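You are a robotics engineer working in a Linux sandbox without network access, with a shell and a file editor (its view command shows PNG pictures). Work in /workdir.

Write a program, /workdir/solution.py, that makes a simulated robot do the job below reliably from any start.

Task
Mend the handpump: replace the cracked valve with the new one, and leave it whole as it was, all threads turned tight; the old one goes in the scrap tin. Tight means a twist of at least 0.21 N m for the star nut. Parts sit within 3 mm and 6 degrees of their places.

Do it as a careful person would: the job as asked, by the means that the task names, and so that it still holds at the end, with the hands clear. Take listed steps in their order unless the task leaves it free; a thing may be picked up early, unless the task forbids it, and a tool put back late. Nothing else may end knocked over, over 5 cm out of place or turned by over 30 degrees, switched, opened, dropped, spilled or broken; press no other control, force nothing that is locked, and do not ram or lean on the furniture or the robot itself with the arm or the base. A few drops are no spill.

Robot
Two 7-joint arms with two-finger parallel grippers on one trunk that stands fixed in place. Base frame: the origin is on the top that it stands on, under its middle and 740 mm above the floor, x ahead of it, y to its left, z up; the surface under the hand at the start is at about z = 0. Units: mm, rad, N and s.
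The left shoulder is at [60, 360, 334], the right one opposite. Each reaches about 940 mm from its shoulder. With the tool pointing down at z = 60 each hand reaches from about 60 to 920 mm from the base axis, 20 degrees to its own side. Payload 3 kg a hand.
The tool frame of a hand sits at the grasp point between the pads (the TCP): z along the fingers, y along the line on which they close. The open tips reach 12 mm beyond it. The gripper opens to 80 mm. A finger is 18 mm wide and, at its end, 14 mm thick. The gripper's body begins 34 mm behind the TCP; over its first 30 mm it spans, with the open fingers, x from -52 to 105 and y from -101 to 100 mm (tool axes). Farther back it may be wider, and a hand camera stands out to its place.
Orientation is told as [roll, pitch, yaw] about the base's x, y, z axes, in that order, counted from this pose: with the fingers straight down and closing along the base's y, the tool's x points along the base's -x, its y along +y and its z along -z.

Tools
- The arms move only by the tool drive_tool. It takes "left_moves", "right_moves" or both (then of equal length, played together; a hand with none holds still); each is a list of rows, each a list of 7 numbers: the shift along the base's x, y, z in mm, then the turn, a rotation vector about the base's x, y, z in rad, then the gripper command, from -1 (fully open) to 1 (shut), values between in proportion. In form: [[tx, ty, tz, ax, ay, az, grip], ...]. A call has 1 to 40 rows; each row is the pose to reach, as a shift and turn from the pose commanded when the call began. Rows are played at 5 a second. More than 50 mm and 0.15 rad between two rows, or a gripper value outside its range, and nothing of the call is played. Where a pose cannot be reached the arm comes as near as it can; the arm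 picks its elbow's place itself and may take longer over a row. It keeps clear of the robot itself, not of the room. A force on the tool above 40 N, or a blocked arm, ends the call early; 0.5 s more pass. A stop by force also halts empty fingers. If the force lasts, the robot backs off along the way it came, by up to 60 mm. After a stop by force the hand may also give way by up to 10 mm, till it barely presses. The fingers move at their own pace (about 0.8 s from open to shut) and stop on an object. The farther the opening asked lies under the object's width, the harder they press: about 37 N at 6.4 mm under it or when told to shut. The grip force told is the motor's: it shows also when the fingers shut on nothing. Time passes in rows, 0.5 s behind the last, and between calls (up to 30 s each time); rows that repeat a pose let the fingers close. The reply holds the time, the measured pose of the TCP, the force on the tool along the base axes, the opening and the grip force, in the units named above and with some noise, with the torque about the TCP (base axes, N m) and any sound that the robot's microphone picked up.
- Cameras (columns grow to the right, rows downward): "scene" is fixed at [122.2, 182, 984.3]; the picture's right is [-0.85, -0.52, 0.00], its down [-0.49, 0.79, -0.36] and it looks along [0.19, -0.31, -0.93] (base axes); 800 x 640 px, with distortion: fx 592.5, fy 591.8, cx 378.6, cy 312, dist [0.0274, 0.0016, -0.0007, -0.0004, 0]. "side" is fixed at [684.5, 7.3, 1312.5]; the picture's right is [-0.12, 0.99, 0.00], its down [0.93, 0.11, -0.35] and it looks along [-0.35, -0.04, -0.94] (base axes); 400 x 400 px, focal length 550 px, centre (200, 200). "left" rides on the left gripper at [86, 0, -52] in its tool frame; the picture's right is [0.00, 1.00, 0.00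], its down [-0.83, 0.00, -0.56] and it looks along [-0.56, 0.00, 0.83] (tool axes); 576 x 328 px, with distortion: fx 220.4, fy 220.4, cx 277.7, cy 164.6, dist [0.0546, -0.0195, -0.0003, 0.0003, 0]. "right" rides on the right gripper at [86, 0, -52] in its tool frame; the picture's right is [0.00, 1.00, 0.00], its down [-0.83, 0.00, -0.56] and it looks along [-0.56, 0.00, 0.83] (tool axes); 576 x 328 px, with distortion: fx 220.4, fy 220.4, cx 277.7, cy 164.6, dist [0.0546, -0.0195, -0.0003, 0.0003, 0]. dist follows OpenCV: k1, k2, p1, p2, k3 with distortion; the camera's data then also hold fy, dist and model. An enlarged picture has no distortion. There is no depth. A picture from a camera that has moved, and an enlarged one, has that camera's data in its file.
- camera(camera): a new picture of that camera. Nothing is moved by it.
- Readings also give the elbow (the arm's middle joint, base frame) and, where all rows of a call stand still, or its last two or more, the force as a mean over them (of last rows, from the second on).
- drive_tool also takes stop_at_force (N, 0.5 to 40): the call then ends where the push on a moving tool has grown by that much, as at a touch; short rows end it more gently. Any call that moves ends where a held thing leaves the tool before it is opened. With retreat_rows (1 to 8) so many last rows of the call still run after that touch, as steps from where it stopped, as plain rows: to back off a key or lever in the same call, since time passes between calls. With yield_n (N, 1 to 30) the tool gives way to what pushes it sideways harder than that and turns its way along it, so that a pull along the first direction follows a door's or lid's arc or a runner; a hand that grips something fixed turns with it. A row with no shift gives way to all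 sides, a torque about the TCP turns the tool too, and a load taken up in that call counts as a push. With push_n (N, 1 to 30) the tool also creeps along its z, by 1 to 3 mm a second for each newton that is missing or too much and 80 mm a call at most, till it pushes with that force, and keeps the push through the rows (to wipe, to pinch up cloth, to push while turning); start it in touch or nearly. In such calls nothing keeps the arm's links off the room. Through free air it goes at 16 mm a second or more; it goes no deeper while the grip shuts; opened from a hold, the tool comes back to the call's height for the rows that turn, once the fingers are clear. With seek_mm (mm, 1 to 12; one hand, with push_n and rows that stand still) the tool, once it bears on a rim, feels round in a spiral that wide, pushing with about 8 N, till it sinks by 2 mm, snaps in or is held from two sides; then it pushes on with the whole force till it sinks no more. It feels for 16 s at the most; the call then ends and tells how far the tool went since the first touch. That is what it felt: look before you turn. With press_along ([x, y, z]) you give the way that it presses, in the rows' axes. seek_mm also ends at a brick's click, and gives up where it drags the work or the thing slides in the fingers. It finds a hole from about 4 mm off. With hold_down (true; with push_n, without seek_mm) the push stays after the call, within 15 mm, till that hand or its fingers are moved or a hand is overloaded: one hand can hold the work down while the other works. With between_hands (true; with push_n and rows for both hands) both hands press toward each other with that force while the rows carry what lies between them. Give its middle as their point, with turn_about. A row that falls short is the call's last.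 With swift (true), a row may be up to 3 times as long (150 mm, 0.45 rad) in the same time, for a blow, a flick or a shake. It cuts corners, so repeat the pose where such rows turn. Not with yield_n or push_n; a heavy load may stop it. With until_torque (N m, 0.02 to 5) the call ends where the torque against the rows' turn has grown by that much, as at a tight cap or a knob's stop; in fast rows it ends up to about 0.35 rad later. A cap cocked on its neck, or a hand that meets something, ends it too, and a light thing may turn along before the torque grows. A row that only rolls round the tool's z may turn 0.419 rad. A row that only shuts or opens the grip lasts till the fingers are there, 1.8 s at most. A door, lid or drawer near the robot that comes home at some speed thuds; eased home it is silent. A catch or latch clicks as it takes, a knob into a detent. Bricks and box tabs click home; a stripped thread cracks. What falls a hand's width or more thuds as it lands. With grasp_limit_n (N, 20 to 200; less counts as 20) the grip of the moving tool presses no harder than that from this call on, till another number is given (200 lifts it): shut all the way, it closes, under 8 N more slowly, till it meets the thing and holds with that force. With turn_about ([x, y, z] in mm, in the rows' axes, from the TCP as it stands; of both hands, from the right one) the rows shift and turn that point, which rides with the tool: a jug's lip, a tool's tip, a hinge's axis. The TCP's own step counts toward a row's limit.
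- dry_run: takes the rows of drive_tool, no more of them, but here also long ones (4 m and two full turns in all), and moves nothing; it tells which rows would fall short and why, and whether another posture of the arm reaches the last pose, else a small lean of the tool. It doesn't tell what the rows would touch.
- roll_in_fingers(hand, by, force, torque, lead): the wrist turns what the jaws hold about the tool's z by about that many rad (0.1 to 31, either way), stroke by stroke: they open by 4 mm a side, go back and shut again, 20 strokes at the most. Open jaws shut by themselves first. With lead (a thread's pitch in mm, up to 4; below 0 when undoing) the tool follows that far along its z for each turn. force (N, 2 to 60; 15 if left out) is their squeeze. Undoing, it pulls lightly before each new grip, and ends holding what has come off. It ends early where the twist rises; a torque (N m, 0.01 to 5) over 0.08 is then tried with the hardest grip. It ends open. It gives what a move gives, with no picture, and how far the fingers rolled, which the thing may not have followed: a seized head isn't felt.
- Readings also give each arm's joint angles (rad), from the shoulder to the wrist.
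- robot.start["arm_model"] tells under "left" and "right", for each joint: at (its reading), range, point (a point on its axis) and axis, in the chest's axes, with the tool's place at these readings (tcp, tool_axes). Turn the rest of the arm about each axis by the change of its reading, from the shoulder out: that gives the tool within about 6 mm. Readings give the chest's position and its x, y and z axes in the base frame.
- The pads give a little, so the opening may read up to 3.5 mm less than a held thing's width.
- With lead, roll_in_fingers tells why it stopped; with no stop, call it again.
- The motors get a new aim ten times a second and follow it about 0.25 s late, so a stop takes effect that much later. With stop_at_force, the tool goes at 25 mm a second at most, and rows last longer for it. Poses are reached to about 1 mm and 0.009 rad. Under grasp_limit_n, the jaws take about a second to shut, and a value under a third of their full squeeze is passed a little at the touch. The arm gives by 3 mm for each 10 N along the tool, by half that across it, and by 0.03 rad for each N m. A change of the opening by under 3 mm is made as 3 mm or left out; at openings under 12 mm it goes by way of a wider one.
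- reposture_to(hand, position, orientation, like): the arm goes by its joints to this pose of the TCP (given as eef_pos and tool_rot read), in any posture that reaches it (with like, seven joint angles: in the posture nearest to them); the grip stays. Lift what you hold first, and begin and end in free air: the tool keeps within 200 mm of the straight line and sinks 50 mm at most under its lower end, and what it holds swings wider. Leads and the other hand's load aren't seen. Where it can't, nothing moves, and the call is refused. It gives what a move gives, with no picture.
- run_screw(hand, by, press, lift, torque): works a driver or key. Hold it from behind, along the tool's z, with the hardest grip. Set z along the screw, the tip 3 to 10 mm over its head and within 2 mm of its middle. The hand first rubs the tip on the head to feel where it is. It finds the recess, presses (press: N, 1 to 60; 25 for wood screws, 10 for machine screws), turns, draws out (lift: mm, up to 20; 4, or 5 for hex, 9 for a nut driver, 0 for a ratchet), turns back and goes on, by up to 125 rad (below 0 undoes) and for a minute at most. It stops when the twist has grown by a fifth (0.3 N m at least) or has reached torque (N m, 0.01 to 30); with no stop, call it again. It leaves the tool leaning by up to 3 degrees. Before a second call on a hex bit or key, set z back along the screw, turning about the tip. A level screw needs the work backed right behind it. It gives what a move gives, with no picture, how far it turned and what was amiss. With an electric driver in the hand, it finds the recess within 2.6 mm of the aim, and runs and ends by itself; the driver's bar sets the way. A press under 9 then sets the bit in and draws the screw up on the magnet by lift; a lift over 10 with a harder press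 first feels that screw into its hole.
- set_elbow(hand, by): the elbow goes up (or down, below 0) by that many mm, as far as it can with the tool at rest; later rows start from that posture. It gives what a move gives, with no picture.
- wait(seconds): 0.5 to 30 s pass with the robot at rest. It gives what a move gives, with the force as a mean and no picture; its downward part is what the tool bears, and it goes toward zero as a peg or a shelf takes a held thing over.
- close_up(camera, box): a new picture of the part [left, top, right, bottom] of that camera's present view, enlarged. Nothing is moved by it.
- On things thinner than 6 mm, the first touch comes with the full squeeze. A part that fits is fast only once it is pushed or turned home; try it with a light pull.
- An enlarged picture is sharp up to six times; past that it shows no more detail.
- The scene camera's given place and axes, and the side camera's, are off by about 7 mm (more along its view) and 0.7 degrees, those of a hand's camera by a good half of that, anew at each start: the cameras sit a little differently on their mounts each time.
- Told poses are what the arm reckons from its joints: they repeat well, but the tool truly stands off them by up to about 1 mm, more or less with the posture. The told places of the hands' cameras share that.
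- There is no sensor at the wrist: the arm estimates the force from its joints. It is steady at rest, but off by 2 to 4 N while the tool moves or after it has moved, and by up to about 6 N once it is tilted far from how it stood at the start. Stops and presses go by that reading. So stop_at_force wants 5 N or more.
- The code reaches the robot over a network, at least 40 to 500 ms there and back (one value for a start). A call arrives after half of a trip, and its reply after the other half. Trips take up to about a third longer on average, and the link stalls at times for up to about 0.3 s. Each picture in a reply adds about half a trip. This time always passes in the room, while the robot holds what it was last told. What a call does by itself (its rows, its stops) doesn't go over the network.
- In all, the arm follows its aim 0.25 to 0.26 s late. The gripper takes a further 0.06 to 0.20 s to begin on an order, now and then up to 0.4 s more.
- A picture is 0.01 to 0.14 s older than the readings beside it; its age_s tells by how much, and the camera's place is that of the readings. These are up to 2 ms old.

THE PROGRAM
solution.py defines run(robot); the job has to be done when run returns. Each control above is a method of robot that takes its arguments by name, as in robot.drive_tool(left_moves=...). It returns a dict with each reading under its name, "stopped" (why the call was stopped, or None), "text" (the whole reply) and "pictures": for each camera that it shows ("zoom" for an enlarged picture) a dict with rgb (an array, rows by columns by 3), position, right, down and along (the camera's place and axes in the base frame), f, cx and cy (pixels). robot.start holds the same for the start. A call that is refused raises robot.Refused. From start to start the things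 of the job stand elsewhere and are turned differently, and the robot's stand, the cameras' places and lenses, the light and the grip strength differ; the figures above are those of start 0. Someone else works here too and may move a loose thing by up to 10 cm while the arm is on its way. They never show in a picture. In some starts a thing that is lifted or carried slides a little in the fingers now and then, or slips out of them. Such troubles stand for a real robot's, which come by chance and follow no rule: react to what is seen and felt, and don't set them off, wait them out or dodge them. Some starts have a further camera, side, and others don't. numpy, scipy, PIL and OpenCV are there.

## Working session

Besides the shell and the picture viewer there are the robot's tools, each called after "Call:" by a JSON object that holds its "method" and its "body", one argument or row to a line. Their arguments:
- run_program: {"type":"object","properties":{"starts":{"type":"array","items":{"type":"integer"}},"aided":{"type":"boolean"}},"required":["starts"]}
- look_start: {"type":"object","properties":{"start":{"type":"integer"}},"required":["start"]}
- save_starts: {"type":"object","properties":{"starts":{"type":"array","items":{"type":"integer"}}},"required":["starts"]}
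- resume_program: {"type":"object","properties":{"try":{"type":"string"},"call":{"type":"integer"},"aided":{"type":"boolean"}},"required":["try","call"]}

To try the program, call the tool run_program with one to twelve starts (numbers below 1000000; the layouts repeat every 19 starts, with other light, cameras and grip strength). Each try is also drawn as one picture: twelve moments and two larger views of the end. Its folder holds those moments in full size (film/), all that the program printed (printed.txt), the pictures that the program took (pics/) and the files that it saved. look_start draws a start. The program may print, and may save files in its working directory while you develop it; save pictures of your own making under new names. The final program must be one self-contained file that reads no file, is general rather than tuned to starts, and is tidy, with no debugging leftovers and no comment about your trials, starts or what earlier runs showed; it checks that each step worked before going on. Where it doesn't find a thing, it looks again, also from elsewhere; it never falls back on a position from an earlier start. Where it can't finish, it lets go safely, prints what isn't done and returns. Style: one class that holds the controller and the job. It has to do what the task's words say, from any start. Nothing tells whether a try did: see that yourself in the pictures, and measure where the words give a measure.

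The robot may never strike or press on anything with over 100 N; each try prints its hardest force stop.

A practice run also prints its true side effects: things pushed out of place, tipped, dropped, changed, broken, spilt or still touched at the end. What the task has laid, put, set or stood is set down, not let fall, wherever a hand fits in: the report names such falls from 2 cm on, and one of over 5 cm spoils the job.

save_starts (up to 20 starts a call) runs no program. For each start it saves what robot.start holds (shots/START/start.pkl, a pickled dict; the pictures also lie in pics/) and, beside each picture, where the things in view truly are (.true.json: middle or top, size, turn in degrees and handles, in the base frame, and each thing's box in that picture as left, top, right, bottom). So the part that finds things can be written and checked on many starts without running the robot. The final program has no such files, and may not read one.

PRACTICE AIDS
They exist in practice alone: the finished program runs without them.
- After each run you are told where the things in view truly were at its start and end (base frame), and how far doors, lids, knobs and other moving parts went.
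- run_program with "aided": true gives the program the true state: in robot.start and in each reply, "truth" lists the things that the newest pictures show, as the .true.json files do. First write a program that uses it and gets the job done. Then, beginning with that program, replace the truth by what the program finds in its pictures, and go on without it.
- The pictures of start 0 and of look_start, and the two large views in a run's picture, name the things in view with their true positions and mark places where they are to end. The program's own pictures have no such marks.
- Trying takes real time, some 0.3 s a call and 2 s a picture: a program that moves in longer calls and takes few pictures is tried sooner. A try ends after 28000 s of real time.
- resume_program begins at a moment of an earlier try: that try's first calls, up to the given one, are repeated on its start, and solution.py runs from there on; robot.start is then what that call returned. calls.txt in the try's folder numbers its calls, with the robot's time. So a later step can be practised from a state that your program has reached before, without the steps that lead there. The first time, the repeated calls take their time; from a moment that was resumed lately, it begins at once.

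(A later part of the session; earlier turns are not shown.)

```bash
cd /workdir && ls -la . dev runs && cat dev/v1.py
```

```text
.:
total 40
drwxr-xr-x  7 agent agent 4096 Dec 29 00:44 .
drwxr-xr-x 22 root  root  4096 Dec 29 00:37 ..
drwxr-xr-x  2 agent agent 4096 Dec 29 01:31 dev
drwxr-xr-x  2 agent agent 4096 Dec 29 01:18 pics
drwxr-xr-x  9 agent agent 4096 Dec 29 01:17 runs
drwxr-xr-x 61 agent agent 4096 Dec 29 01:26 shots
-rw-r--r--  1 agent agent 4252 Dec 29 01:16 solution.py
drwxr-xr-x  3 agent agent 4096 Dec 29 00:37 start0
-rw-r--r--  1 agent agent  563 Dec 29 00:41 summ.py

dev:
total 76
drwxr-xr-x 2 agent agent  4096 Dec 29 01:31 .
drwxr-xr-x 7 agent agent  4096 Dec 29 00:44 ..
-rw-r--r-- 1 agent agent  1491 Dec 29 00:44 e1.py
-rw-r--r-- 1 agent agent  1268 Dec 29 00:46 e2.py
-rw-r--r-- 1 agent agent  1111 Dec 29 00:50 e3.py
-rw-r--r-- 1 agent agent  1311 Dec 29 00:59 e4.py
-rw-r--r-- 1 agent agent  1011 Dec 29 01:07 e5.py
-rw-r--r-- 1 agent agent  1039 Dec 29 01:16 e6.py
-rw-r--r-- 1 agent agent  1550 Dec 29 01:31 fake.py
-rw-r--r-- 1 agent agent  3213 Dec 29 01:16 lib.py
-rw-r--r-- 1 agent agent   597 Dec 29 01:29 meas.py
-rw-r--r-- 1 agent agent   531 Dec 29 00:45 mont.py
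-rw-r--r-- 1 agent agent 25608 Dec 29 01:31 v1.py

runs:
total 36
drwxr-xr-x 9 agent agent 4096 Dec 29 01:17 .
drwxr-xr-x 7 agent agent 4096 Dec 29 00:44 ..
drwxr-xr-x 4 agent agent 4096 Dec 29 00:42 002_start5
drwxr-xr-x 4 agent agent 4096 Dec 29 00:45 003_start5
drwxr-xr-x 4 agent agent 4096 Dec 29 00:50 004_start5
drwxr-xr-x 4 agent agent 4096 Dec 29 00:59 005_start5
drwxr-xr-x 4 agent agent 4096 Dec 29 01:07 006_start5
drwxr-xr-x 4 agent agent 4096 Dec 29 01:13 007_start5
drwxr-xr-x 4 agent agent 4096 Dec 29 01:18 008_start2
import pickle
import cv2
import numpy as np
from scipy.spatial.transform import Rotation

rad = np.radians
SIDE = {"left": 1, "right": -1}
DOWN = np.diag([-1.0, 1.0, -1.0])
UP = np.array([0.0, 0.0, 1.0, 0.0, 0.0])
NUT_TILT = rad(25)
PITCH = 1.25
STROKE = rad(60)


class Trouble(Exception):
    pass


def turn(yaw, tilt=0.0):
    return Rotation.from_euler("yz", [-tilt, yaw]).as_matrix()


def axes(pose):
    return turn(pose[3], pose[4]) @ DOWN


def pose_at(point, yaw, tilt, held=(0, 0, 0)):
    return np.array([*(np.asarray(point, float) - turn(yaw, tilt) @ DOWN @ np.asarray(held, float)), yaw, tilt])


def wrap(a):
    return (a + np.pi) % (2 * np.pi) - np.pi


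def shell(lo, hi, step=11.0):
    g = [np.linspace(a, b, max(2, int(np.ceil((b - a) / step)) + 1)) for a, b in zip(lo, hi)]
    p = np.stack(np.meshgrid(*g, indexing="ij"), -1).reshape(-1, 3)
    return p[(np.isclose(p, lo) | np.isclose(p, hi)).any(1)]


def ring(radius, z, n=24):
    a = np.arange(n) * 2 * np.pi / n
    return np.stack([radius * np.cos(a), radius * np.sin(a), np.full(n, float(z))], 1)


HAND = np.vstack([
    shell((-21, -102, -60), (21, 102, -34), 14), shell((-32, -102, -100), (32, 102, -70), 22),
    shell((-52, -18, -82), (-28, 18, -46), 18), shell((72, -14, -86), (92, 14, -51), 18),
    shell((92, -14, -86), (107, 14, -66), 18), shell((-48, -128, -155), (15, -45, -108), 25),
    *[ring(46, z, 16) for z in (-106, -140, -180, -220)]])


def fingers(gap):
    one = np.vstack([shell((-9, gap / 2, -8), (9, gap / 2 + 14, 12), 10), shell((-10, gap / 2 + 12, -34), (10, gap / 2 + 27, -22), 15)])
    return np.vstack([one, one * [1, -1, 1]])


def box(centre, half, yaw=0.0, tilt=0.0):
    centre, half, rot = np.asarray(centre, float), np.asarray(half, float), turn(yaw, tilt)

    def distance(p):
        q = np.abs((p - centre) @ rot) - half
    return distance


def post(xy, radius, low, high):
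    def distance(p):
        q = np.stack([np.hypot(p[:, 0] - xy[0], p[:, 1] - xy[1]) - radius, np.abs(p[:, 2] - (low + high) / 2) - (high - low) / 2], 1)
    return distance


def place(at, points):
    return np.asarray(at[:3]) + np.asarray(points, float) @ turn(at[3]).T


BARREL = np.vstack([shell((-18, -89, 0), (18, 89, 10), 20), ring(46, 0, 12), shell((-87, -12, 62), (-28, 12, 102), 22), ring(29, 60, 10)])


def solids(name, at):
    def b(centre, half, tilt=0.0):
        return box(place(at, centre), half, at[3], tilt)

    def lens(z, half):
        return [b((0, 0, z), (17, 89, half)), b((0, 0, z), (33, 55, half)), post(at, 46, at[2] + z - half, at[2] + z + half)]
    if name == "base":
        return [b((-9, 0, 3), (64, 61, 4)), post(at, 36, 0, 50), b((55, 0, 23), (27, 10, 10)), *lens(46, 8),
                *[post(place(at, (0, y, 0)), 5, 50, 77) for y in (-72, 72)]]
    if name == "barrel":
        return [*lens(5, 5), post(at, 29, at[2], at[2] + 135), b((-57, 0, 83), (30, 13, 20)), b((36, 0, 118), (10, 10, 17))]
    if name == "tin":
        return [b((0, y, 15), (65, 3, 15)) for y in (-48, 48)] + [b((x, 0, 15), (3, 50, 15)) for x in (-63, 63)]
    if name == "leaflet":
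        return [b((67 + 18, 0, 132 - 9), (20, 212, 150), -rad(27))]
    if name.endswith("valve"):
        return [post(at, 32, at[2], at[2] + 5), post(at, 11, at[2], at[2] + 21)]
    return [post(at, 16, at[2], at[2] + 16)]


ROBOT = [post((0, 0), 50, 0, 1000), box((10, 0, 110), (75, 30, 25))] + [
    s for y in (-360, 360) for s in (box((19, y, 30), (113, 95, 30)), post((60, y), 72, 0, 420))]


class Job:
    def __init__(self, robot):
        self.robot = robot
        self.now = robot.start
        self.where = {}
        self.load = {h: np.zeros((0, 3)) for h in SIDE}
        self.aim, self.nominal, self.opening, self.adrift = {}, {}, {}, {}
        for h in SIDE:
            self.nominal[h] = np.array([0, 0, 0, -SIDE[h] * -0.0, 0])
            self.opening[h] = self.gap(h)
            self.sync(h)
        self.rec = []

    def log(self, h, tag):
        r = self.now
        extra = [l for l in r["text"].split("\n") if not l.startswith(("left", "right", "chest", "time"))]
        print("%6.1f" % r["time"], h, tag, r[h + "_eef_pos"], r[h + "_tool_rot"], "F", r[h + "_wrist_force"], "T", r[h + "_wrist_torque"], "gap", r[h + "_finger_gap"], r[h + "_finger_force"], "J", np.round(r[h + "_joint angles"], 1).tolist(), r["stopped"] or "", extra or "")

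    def gap(self, h):
        return self.now[h + "_finger_gap"]

    def force(self, h):
        return np.array(self.now[h + "_wrist_force"])

    def tool(self, h):
        return np.array(self.now[h + "_eef_pos"]), Rotation.from_euler("xyz", self.now[h + "_tool_rot"]).as_matrix() @ DOWN

    def sync(self, h):
        p, rot = self.aim[h] = self.tool(h)
        old = self.nominal[h][3]
        yaw = old + wrap(np.arctan2(-rot[0, 1], rot[1, 1]) - old)
        self.nominal[h] = np.array([*p, yaw, np.arctan2(-rot[2, 0], -rot[2, 2])])
        self.adrift[h] = False

    def rows(self, h, steps):
        p, rot = self.aim[h]
        return [[*map(float, pose[:3] - p), *map(float, Rotation.from_matrix(axes(pose) @ rot.T).as_rotvec()),
                 float(np.clip(1 - gap / 40, -1, 1))] for pose, gap in steps]

    def play(self, h, steps, **options):
        while steps:
            n = 1
            while n < min(40, len(steps)) and abs(steps[n][0][3] - self.nominal[h][3]) < 2.6:
                n += 1
            part, steps = steps[:n], steps[n:]
            self.now = self.robot.drive_tool(**{h + "_moves": self.rows(h, part)}, **options)
            pose, self.opening[h] = part[-1]
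            if self.now["stopped"]:
                self.log(h, "STOP")
                self.sync(h)
                self.adrift[h] = True
                return False
            self.aim[h], self.nominal[h] = (pose[:3].copy(), axes(pose)), pose.copy()
        return True

    @staticmethod
    def line(a, b, step=40.0, swing=0.135):
        n = int(np.ceil(max(np.linalg.norm(b[:3] - a[:3]) / step, np.hypot(*(b[3:] - a[3:])) / swing, 1e-6)))
        return [a + (b - a) * k / n for k in range(1, n + 1)]

    def move(self, h, *goals, gap=None, step=40.0, rest=0, **options):
        poses, a = [], self.nominal[h]
        for b in goals:
            poses += self.line(a, b, step)
            a = b
        gap = self.opening[h] if gap is None else gap
        return self.play(h, [(p, gap) for p in poses + [a] * rest], **options)

    def grip(self, h, gap, **options):
        self.play(h, [(self.nominal[h], gap)] * 2, **options)
        return self.gap(h)

    def world(self, skip=()):
        return ROBOT + [s for name, at in self.where.items() if name not in skip for s in solids(name, at)]

    def clearance(self, poses, gap, world, load=()):
        cloud = np.vstack([HAND, fingers(gap), np.reshape(load, (-1, 3))])
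        p = np.vstack([pose[:3] + cloud @ axes(pose).T for pose in poses])
        mid, radius = (p.max(0) + p.min(0)) / 2, np.linalg.norm(np.ptp(p, axis=0)) / 2
        return min([99.0] + [s(p).min() for s in world if s(mid[None])[0] < radius + 40])

    def strain(self, h, pose):
        reach = pose[:3] - 207 * axes(pose)[:, 2] - [60, 360 * SIDE[h], 334]
        d = np.linalg.norm(reach)
        twist = abs(pose[3] - np.arctan2(reach[1], reach[0]) + SIDE[h] * 0.785)
        if not 225 < d < 800 or twist > 2.5:
            return np.inf
        return max(0, 340 - d) / 30 + max(0, d - 600) / 100 + max(0, twist - 1.2) * 2 + 0.2 * twist + 3 * abs(pose[4])

    def reachable(self, h, poses):
        text = self.robot.dry_run(**{h + "_moves": self.rows(h, [(p, self.opening[h]) for p in poses])})["text"]
        if "every row is in reach" not in text:
            print("  dry:", np.round(poses[-1], 2), text[:200])
        return "every row is in reach" in text

    def route(self, h, goal, gap, then=(), skip=()):
        start, world, load = self.nominal[h], self.world(skip), self.load[h]
        need = min(18, self.clearance([start], gap, world, load) - 1.5, self.clearance([goal], gap, world, load) - 1.5)
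        top, tries = max(start[2], goal[2]), 0
        options = [[goal]]
        for z in [top] + [z for z in (130, 180, 240, 300, 360) if z > top + 20]:
            a, b = start + UP * (z - start[2]), goal + UP * (z - goal[2])
            options.append([a, b, goal])
            for x in (280, 360):
                mid = (a + b) / 2
                mid[0] = x
                options.append([a, mid, b, goal])
                options.append([a, np.array([x, *b[1:]]), b, goal])
        for way in options:
            path, a = [], start
            for b in way:
                path += self.line(a, b, 25, 0.2)
                a = b
            if all(self.clearance(path[i:i + 4], gap, world, load) >= need for i in range(0, len(path), 4)):
                coarse, a = [], start
                for b in way:
                    coarse += self.line(a, b, 400, 1.5)
                    a = b
                if self.reachable(h, coarse + list(then)):
                    return way
                tries += 1
                if tries >= 3:
                    break
        return None

    def travel(self, h, goal, gap=None, way=None, skip=()):
        gap = self.opening[h] if gap is None else gap
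        if self.adrift[h]:
            self.sync(h)
        way = way or self.route(h, goal, max(gap, self.gap(h)), skip=skip)
        if way is None:
            raise Trouble("no clear way")
        if not self.move(h, *way, gap=gap):
            raise Trouble("stopped on the way")
        off = np.linalg.norm(self.tool(h)[0] - goal[:3])
        self.log(h, "travel %d off %.1f" % (len(way), off))
        if off > 1.3:
            self.sync(h)
            self.move(h, goal)

    def rest(self, h):
        goal = np.array([370, 500 * SIDE[h], 330, -SIDE[h] * rad(60), 0])
        if np.linalg.norm(self.nominal[h] - goal) > 5:
            self.travel(h, goal, gap=80)

    def use(self, h):
        self.rest("left" if h == "right" else "right")

    # ---- development: pictures and truth
    def snap(self, cam, tag, point=None, radius=None):
        if point is None:
            r = self.robot.camera(camera=cam)
            pic = r["pictures"][cam]
        else:
            p, rot = self.tool(cam)
            c = rot.T @ (np.asarray(point[:3]) - p) - [86, 0, -52]
            depth = c @ [-0.563, 0, 0.826]
            u, v, s = 277.7 + 220.4 * c[1] / depth, 164.6 + 220.4 * (c @ [-0.826, 0, -0.563]) / depth, 220.4 * radius / depth
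            s = min(max(s, 28), 160)
            u, v = np.clip(u, s * 1.756, 576 - s * 1.756), np.clip(v, s, 328 - s)
            r = self.robot.close_up(camera=cam, box=[int(u - s * 1.756), int(v - s), int(u + s * 1.756), int(v + s)])
            pic = r["pictures"]["zoom"]
        self.rec.append(dict(tag=tag, cam=cam, pic=pic, truth=r.get("truth"), point=point, time=self.now["time"], where={k: v.copy() for k, v in self.where.items()},
                             tool=self.tool(cam) if cam in SIDE else None, gap=self.gap(cam) if cam in SIDE else None))
        return r.get("truth") or []

    def true_place(self, truth, name, near=None):
        kind = {"left nut": "star nut", "right nut": "star nut", "old valve": "cracked valve", "barrel": "pump barrel", "tin": "pump scrap"}.get(name, name)
        found = [t for t in truth if t["name"] == kind]
        if not found:
            return None
        t = min(found, key=lambda t: 0 if near is None else np.hypot(*(np.array(t.get("centre", t.get("top"))[:2]) - near[:2])))
        c, yaw = np.array(t.get("centre", t.get("top")), float), rad(t["yaw"] + 90)
        if name == "tin":
            return np.array([c[0], c[1], 0, rad(t["yaw"])])
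        at = np.array([c[0], c[1], t["foot_top_z"][0], wrap(yaw)])
        if name == "barrel":
            at[:3] = place(at, (19.7, 0, 0))
        if name == "leaflet":
            at[:3] = place(at, (-96.5, 0, 0))
        print("   truth", name, at.round(2), "tilt", t.get("tilt"))
        return at

    def survey(self):
        for h in SIDE:
            a = self.nominal[h].copy()
            a[2] = max(a[2], 345)
            self.move(h, a, np.array([380, 300 * SIDE[h], 345, -SIDE[h] * np.pi / 2, 0]))
        truth = self.robot.start["truth"]
        for cam in ("left", "right", "scene", "side"):
            truth = self.snap(cam, "survey") + truth
        for name in ("tin", "new valve", "leaflet", "barrel"):
            self.where[name] = self.true_place(truth, name)
        nuts = [self.true_place(truth, h + " nut", np.array([330, 500 * SIDE[h]])) for h in SIDE]
        self.where["base"] = np.array([*(nuts[0] + nuts[1])[:2] / 2, 0, 0])
        self.where["left nut"], self.where["right nut"] = nuts
        self.stud = {h: self.where[h + " nut"][:2].copy() for h in SIDE}

    def swing(self, h):
        out = self.where["base"][3] - SIDE[h] * np.pi / 2
        ends = sorted([out - SIDE[h] * rad(45), out + SIDE[h] * rad(15)])
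        return ends

    NUT_HOLD = np.array([0, 0, 6.0])

    def arc(self, point, a, b, gap, step=0.36):
        n = int(np.ceil(abs(b - a) / step))
        return [(pose_at(point, a + (b - a) * k / n, NUT_TILT, self.NUT_HOLD), gap) for k in range(1, n + 1)]

    def stroke(self, h, point, a, b, squeeze):
        at = lambda yaw: pose_at(point, yaw, NUT_TILT, self.NUT_HOLD)
        return [(at(b), 38)] + self.arc(point, b, a, 38) + [(at(a), 38), (at(a), squeeze)] + self.arc(point, a, b, squeeze) + [(at(b), squeeze)]

    def tug(self, h, pose, before=(), **options):
        self.play(h, list(before) + [(pose + 2.8 * UP, 0)] * 3, **options)
        return self.tool(h)[0][2] - pose[2] < 1.7 or self.force(h)[2] < -4.5

    def undo(self, h):
        name = h + " nut"
        self.use(h)
        cw, ccw = self.swing(h)
        c = np.array([*self.stud[h], 76.0])
        mid = (cw + ccw) / 2
        self.travel(h, pose_at(c + [0, 0, 130], mid, rad(10)), gap=60)
        self.snap(h, "nut far"); self.snap(h, "nut far zoom", c, 30)
        self.travel(h, pose_at(c + [0, 0, 45], cw, NUT_TILT, self.NUT_HOLD), gap=46)
        self.snap(h, "nut near zoom", c, 26)
        at = lambda yaw: pose_at(c, yaw, NUT_TILT, self.NUT_HOLD)
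        print("clear", [round(self.clearance([at(y)], 38, self.world((name,))), 1) for y in (cw, mid, ccw)], [round(self.clearance([at(y)], 38, solids("leaflet", self.where["leaflet"])), 1) for y in (cw, mid, ccw)])
        self.move(h, at(cw), step=12, rest=1)
        self.grip(h, 0)
        self.log(h, "grip")
        self.snap(h, "nut gripped", c, 26)
        self.play(h, self.arc(c, cw, ccw, 0, 0.14))
        self.log(h, "first")
        n = 1
        while n < 80:
            steps = [(at(ccw), 0)]
            for _ in range(3 if n < 31 else 1):
                c[2] += PITCH / 6
                n += 1
                steps += self.stroke(h, c, cw, ccw, 0)
            fast = self.tug(h, at(ccw), steps, swift=True)
            self.log(h, "undo %d" % n)
            if self.now["stopped"]:
                raise Trouble("stopped in a stroke")
            if not fast:
                break
        self.turns[h] = n
        self.move(h, at(ccw) + 14 * UP, step=5)
        self.log(h, "off")
        self.snap(h, "nut off", c + [0, 0, 12], 26)
        del self.where[name]
        self.load[h] = (ring(16, -12, 8) @ (turn(0, NUT_TILT) @ DOWN)) + self.NUT_HOLD
        self.park(h, name, [(yaw, NUT_TILT) for yaw in -SIDE[h] * rad([90, 120, 60, 150])], self.NUT_HOLD, 12, 46)

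    def park(self, h, name, turns, held, height, gap):
        base, world = self.where["base"], self.world()
        big = name == "barrel"
        options = []
        for x in range(160, 521, 20):
            for y in range(-60, 541, 20):
                at = np.array([x, y * SIDE[h], 0, base[3]])
                p = place(at, BARREL if big else ring(16, 8, 6))
                if min(s(p).min() for s in world) < 45:
                    continue
                near = min(np.hypot(*(at[:2] - self.where[k][:2])) for k in ("base", "tin", "new valve"))
                if near < (215 if big else 125):
                    continue
                for yaw, tilt in turns:
                    pose = pose_at((*at[:2], height), yaw, tilt, held)
                    options.append((self.strain(h, pose) + np.hypot(*(at[:2] - base[:2])) / 100, at, pose))
        options.sort(key=lambda o: o[0])
        for cost, at, pose in options[:200]:
            if cost < np.inf and self.clearance([pose, pose + 50 * UP], gap, world) > 22:
                way = self.route(h, pose + 25 * UP, self.gap(h), [pose])
                if way:
                    break
        else:
            raise Trouble("no free spot")
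        print("park", name, at, cost)
        self.travel(h, pose + 25 * UP, way=way)
        self.true_place(self.snap(h, name + " carried", *(() if big else (at[:3] + [0, 0, 33], 26))), name, at)
        self.set_down(h, pose, gap)
        self.where[name] = at
        self.move(h, pose + 45 * UP)
        self.true_place(self.snap(h, name + " parked", *(() if big else (at[:3] + [0, 0, 8], 26))), name, at)

    def set_down(self, h, pose, gap, press=2.0):
        self.move(h, pose + 5 * UP, step=10)
        self.log(h, "over")
        self.move(h, pose - press * UP, step=2, rest=1)
        self.log(h, "down by %.1f" % (self.tool(h)[0][2] - pose[2]))
        self.move(h, pose)
        self.grip(h, gap)
        self.log(h, "let go")
        self.load[h] = np.zeros((0, 3))

    def fetch(self, h, name, pose, gap, way=None, radius=26):
        at = self.where[name]
        self.travel(h, pose + 110 * UP, gap=gap, way=way)
        new = self.true_place(self.snap(h, name + " far"), name, at)
        if new is not None:
            pose = pose + [*(new - at)[:3], 0, 0]
            at = self.where[name] = new
        self.travel(h, pose + 45 * UP, gap=gap)
        new = self.true_place(self.snap(h, name + " near", *(() if name == "barrel" else (at[:3] + [0, 0, 8], radius))), name, at)
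        if new is not None and np.linalg.norm(new[:2] - at[:2]) > 3:
            print("MOVED")
            self.where[name] = new
            return self.fetch(h, name, pose + [*(new - at)[:3], 0, 0], gap, radius=radius)
        self.move(h, pose, step=12, rest=1)
        self.grip(h, 0)
        self.log(h, "grip " + name)
        self.true_place(self.snap(h, name + " gripped", *(() if name == "barrel" else (at[:3] + [0, 0, 8], radius))), name, at)
        del self.where[name]
        self.move(h, pose + 3 * UP, step=1.5, rest=2)
        self.log(h, "lift 3")
        self.move(h, pose + 45 * UP, step=7, rest=2)
        self.log(h, "lifted")
        self.true_place(self.snap(h, name + " lifted", *(() if name == "barrel" else (at[:3] + [0, 0, 53], radius))), name, at)
        shape = BARREL if name == "barrel" else ring(32 if "valve" in name else 16, 0, 12)
        self.load[h] = (place(at, shape) - pose[:3]) @ axes(pose)
        return pose

    def best_turns(self, h, point, held, gap, skip, tilts):
        world, out = self.world(skip), []
        for tilt in tilts:
            for yaw in -SIDE[h] * rad(np.arange(-150, 256, 15)):
                pose = pose_at(point, yaw, tilt, held)
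                cost = self.strain(h, pose)
                if cost < np.inf:
                    room = self.clearance([pose, pose + 30 * UP], gap, world)
                    if room > 3:
                        out.append((cost + max(0, 25 - room) / 5, h, pose))
        return sorted(out, key=lambda o: o[0])

    def shift_valve(self, name, target):
        held = np.array([0, 0, 5.0])
        options = []
        for h in SIDE:
            for tilt in rad([0, 12, 25]):
                z = [0, 0, 14.5 + 2.5 * np.sin(tilt) / 0.42]
                a = self.best_turns(h, self.where[name][:3] + z, held, 42, (name,), [tilt])
                b = self.best_turns(h, target + z, held, 34, (name,), [tilt])
                options += [(c + b[0][0], h, pose, b, z) for c, _, pose in a[:4] if b]
        options.sort(key=lambda o: o[0])
        for cost, h, pose, ends, z in options[:14]:
            self.use(h)
            way = self.route(h, pose + 110 * UP, 80, [pose])
            if way:
                break
        else:
            raise Trouble("cannot reach the valve")
        print("valve", name, h, pose.round(2), cost)
        self.fetch(h, name, pose, 42, way, 45)
        for cost, _, end in sorted(ends, key=lambda e: e[0] + 0.4 * abs(e[2][3] - pose[3]))[:8]:
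            way = self.route(h, end + 70 * UP, 25, [end])
            if way:
                break
        else:
            raise Trouble("cannot reach the place")
        self.travel(h, end + 70 * UP, way=way)
        truth = self.snap(h, name + " over")
        self.true_place(truth, name)
        if name == "old valve":
            new = self.true_place(truth, "tin")
            if new is not None:
                end = end + [*(new - self.where["tin"])[:3], 0, 0]
                self.where["tin"] = new
                self.travel(h, end + 70 * UP)
        self.snap(h, name + " carried", end[:3] + [0, 0, 60], 45)
        self.set_down(h, end, 34)
        self.move(h, end + 60 * UP)
        self.where[name] = np.array([*target, 0])
        self.true_place(self.snap(h, name + " placed", target + [0, 0, 8], 60), name)

    def do_up(self, h):
        name = h + " nut"
        self.use(h)
        at = self.where[name]
        cw, ccw = self.swing(h)
        for cost, _, pose in self.best_turns(h, at[:3] + [0, 0, 12], self.NUT_HOLD, 46, (name,), [NUT_TILT])[:8]:
            way = self.route(h, pose + 110 * UP, 80, [pose])
            if way:
                break
        self.fetch(h, name, pose, 46, way)
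        c = np.array([*self.stud[h], 83.7])
        at = lambda yaw: pose_at(c, yaw, NUT_TILT, self.NUT_HOLD)
        self.travel(h, at(ccw) + 25 * UP)
        self.move(h, at(ccw) + 8 * UP, step=8, rest=1)
        self.true_place(self.snap(h, "nut over stud", c + [0, 0, 2], 26), name, c)
        self.load[h] = np.zeros((0, 3))
        for dx, dy in [(2.5, 0), (0, 2.5), (-1.7, 0), (0, -1.7), (1, 0), (0, 0)] if h == "left" else [(0, 0)]:
            off = np.array([dx, dy, 0, 0, 0])
            self.move(h, at(ccw) + 7 * UP, at(ccw) + 7 * UP + off)
            self.move(h, at(ccw) + off - 1.5 * UP, step=2, rest=2)
            self.log(h, "on stud %s %.1f" % ((dx, dy), self.tool(h)[0][2] - at(ccw)[2]))
        for k in range(8):
            steps = [] if k == 0 else self.stroke(h, c, ccw, cw, 0)[:6]
            if steps:
                self.play(h, [(at(cw), 0)] + steps, swift=True)
            self.play(h, [(at(ccw) - 1.5 * UP, 0)] + self.arc(c - [0, 0, 1.5], ccw, cw, 0, 0.14))
            fast = self.tug(h, at(cw))
            self.log(h, "start thread")
            if fast:
                break
        self.move(h, at(cw))
        n = 1
        while n < self.turns[h] - 4:
            steps = []
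            for _ in range(min(4, self.turns[h] - 4 - n)):
                c[2] -= PITCH / 6
                n += 1
                steps += self.stroke(h, c, ccw, cw, 27)
            self.play(h, steps, swift=True)
            self.log(h, "run down %d" % n)
        twists = []
        for k in range(10):
            self.play(h, self.stroke(h, c, ccw, cw, 0)[:6], swift=True)
            yaw = ccw
            while yaw > cw + 0.01:
                new = max(cw, yaw - (0.07 if twists and max(twists[-2:]) > 0.17 else 0.149))
                self.play(h, self.arc(c, yaw, new, 0))
                yaw = new
                twists.append(-float(self.tool(h)[1][:, 2] @ self.now[h + "_wrist_torque"]) / np.cos(NUT_TILT))
                if len(twists) > 2 and np.mean(twists[-3:]) > 0.4:
                    break
            else:
                continue
            break
        print("twists", k, np.round(twists, 2))
        self.grip(h, 46)
        self.move(h, self.nominal[h] + 45 * UP)
        self.where[name] = np.array([*self.stud[h], 64, 0])
        self.true_place(self.snap(h, "nut done", c, 26), name, c)

    def run(self):
        self.turns = {}
        self.survey()
        for h in ("right", "left"):
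            self.undo(h)
        base = self.where["base"]
        h = "right"
        self.use(h)
        seat = self.fetch(h, "barrel", pose_at((*base[:2], 176), base[3], 0), 80)
        self.where["old valve"] = np.array([*base[:2], 50, 0])
        self.park(h, "barrel", [(base[3], 0)], (0, 0, 0), 122, 80)
        self.snap("scene", "open")
        self.shift_valve("old valve", self.where["tin"][:3] + [0, 0, 2])
        self.snap("scene", "empty")
        self.shift_valve("new valve", np.array([*base[:2], 50]))
        self.use(h)
        at = self.where["barrel"]
        self.fetch(h, "barrel", pose_at((*at[:2], 122), at[3], 0), 80)
        self.travel(h, seat + 45 * UP)
        self.move(h, seat + 27 * UP, step=10, rest=1)
        self.true_place(self.snap(h, "barrel over"), "barrel")
        self.set_down(h, seat, 80)
        self.where["barrel"] = np.array([*base[:2], 54, base[3]])
        self.move(h, seat + 45 * UP)
        self.true_place(self.snap(h, "barrel placed"), "barrel")
        for h in ("right", "left"):
            self.do_up(h)
        self.rest("left")
        self.snap("scene", "end")


def run(robot):
    job = Job(robot)
    try:
        job.run()
    except Trouble as e:
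        print("TROUBLE", e)
    finally:
        pickle.dump(job.rec, open("rec.pkl", "wb"))
```

```bash
cd /workdir && cp dev/v1.py solution.py
```

```text
(no output)
```

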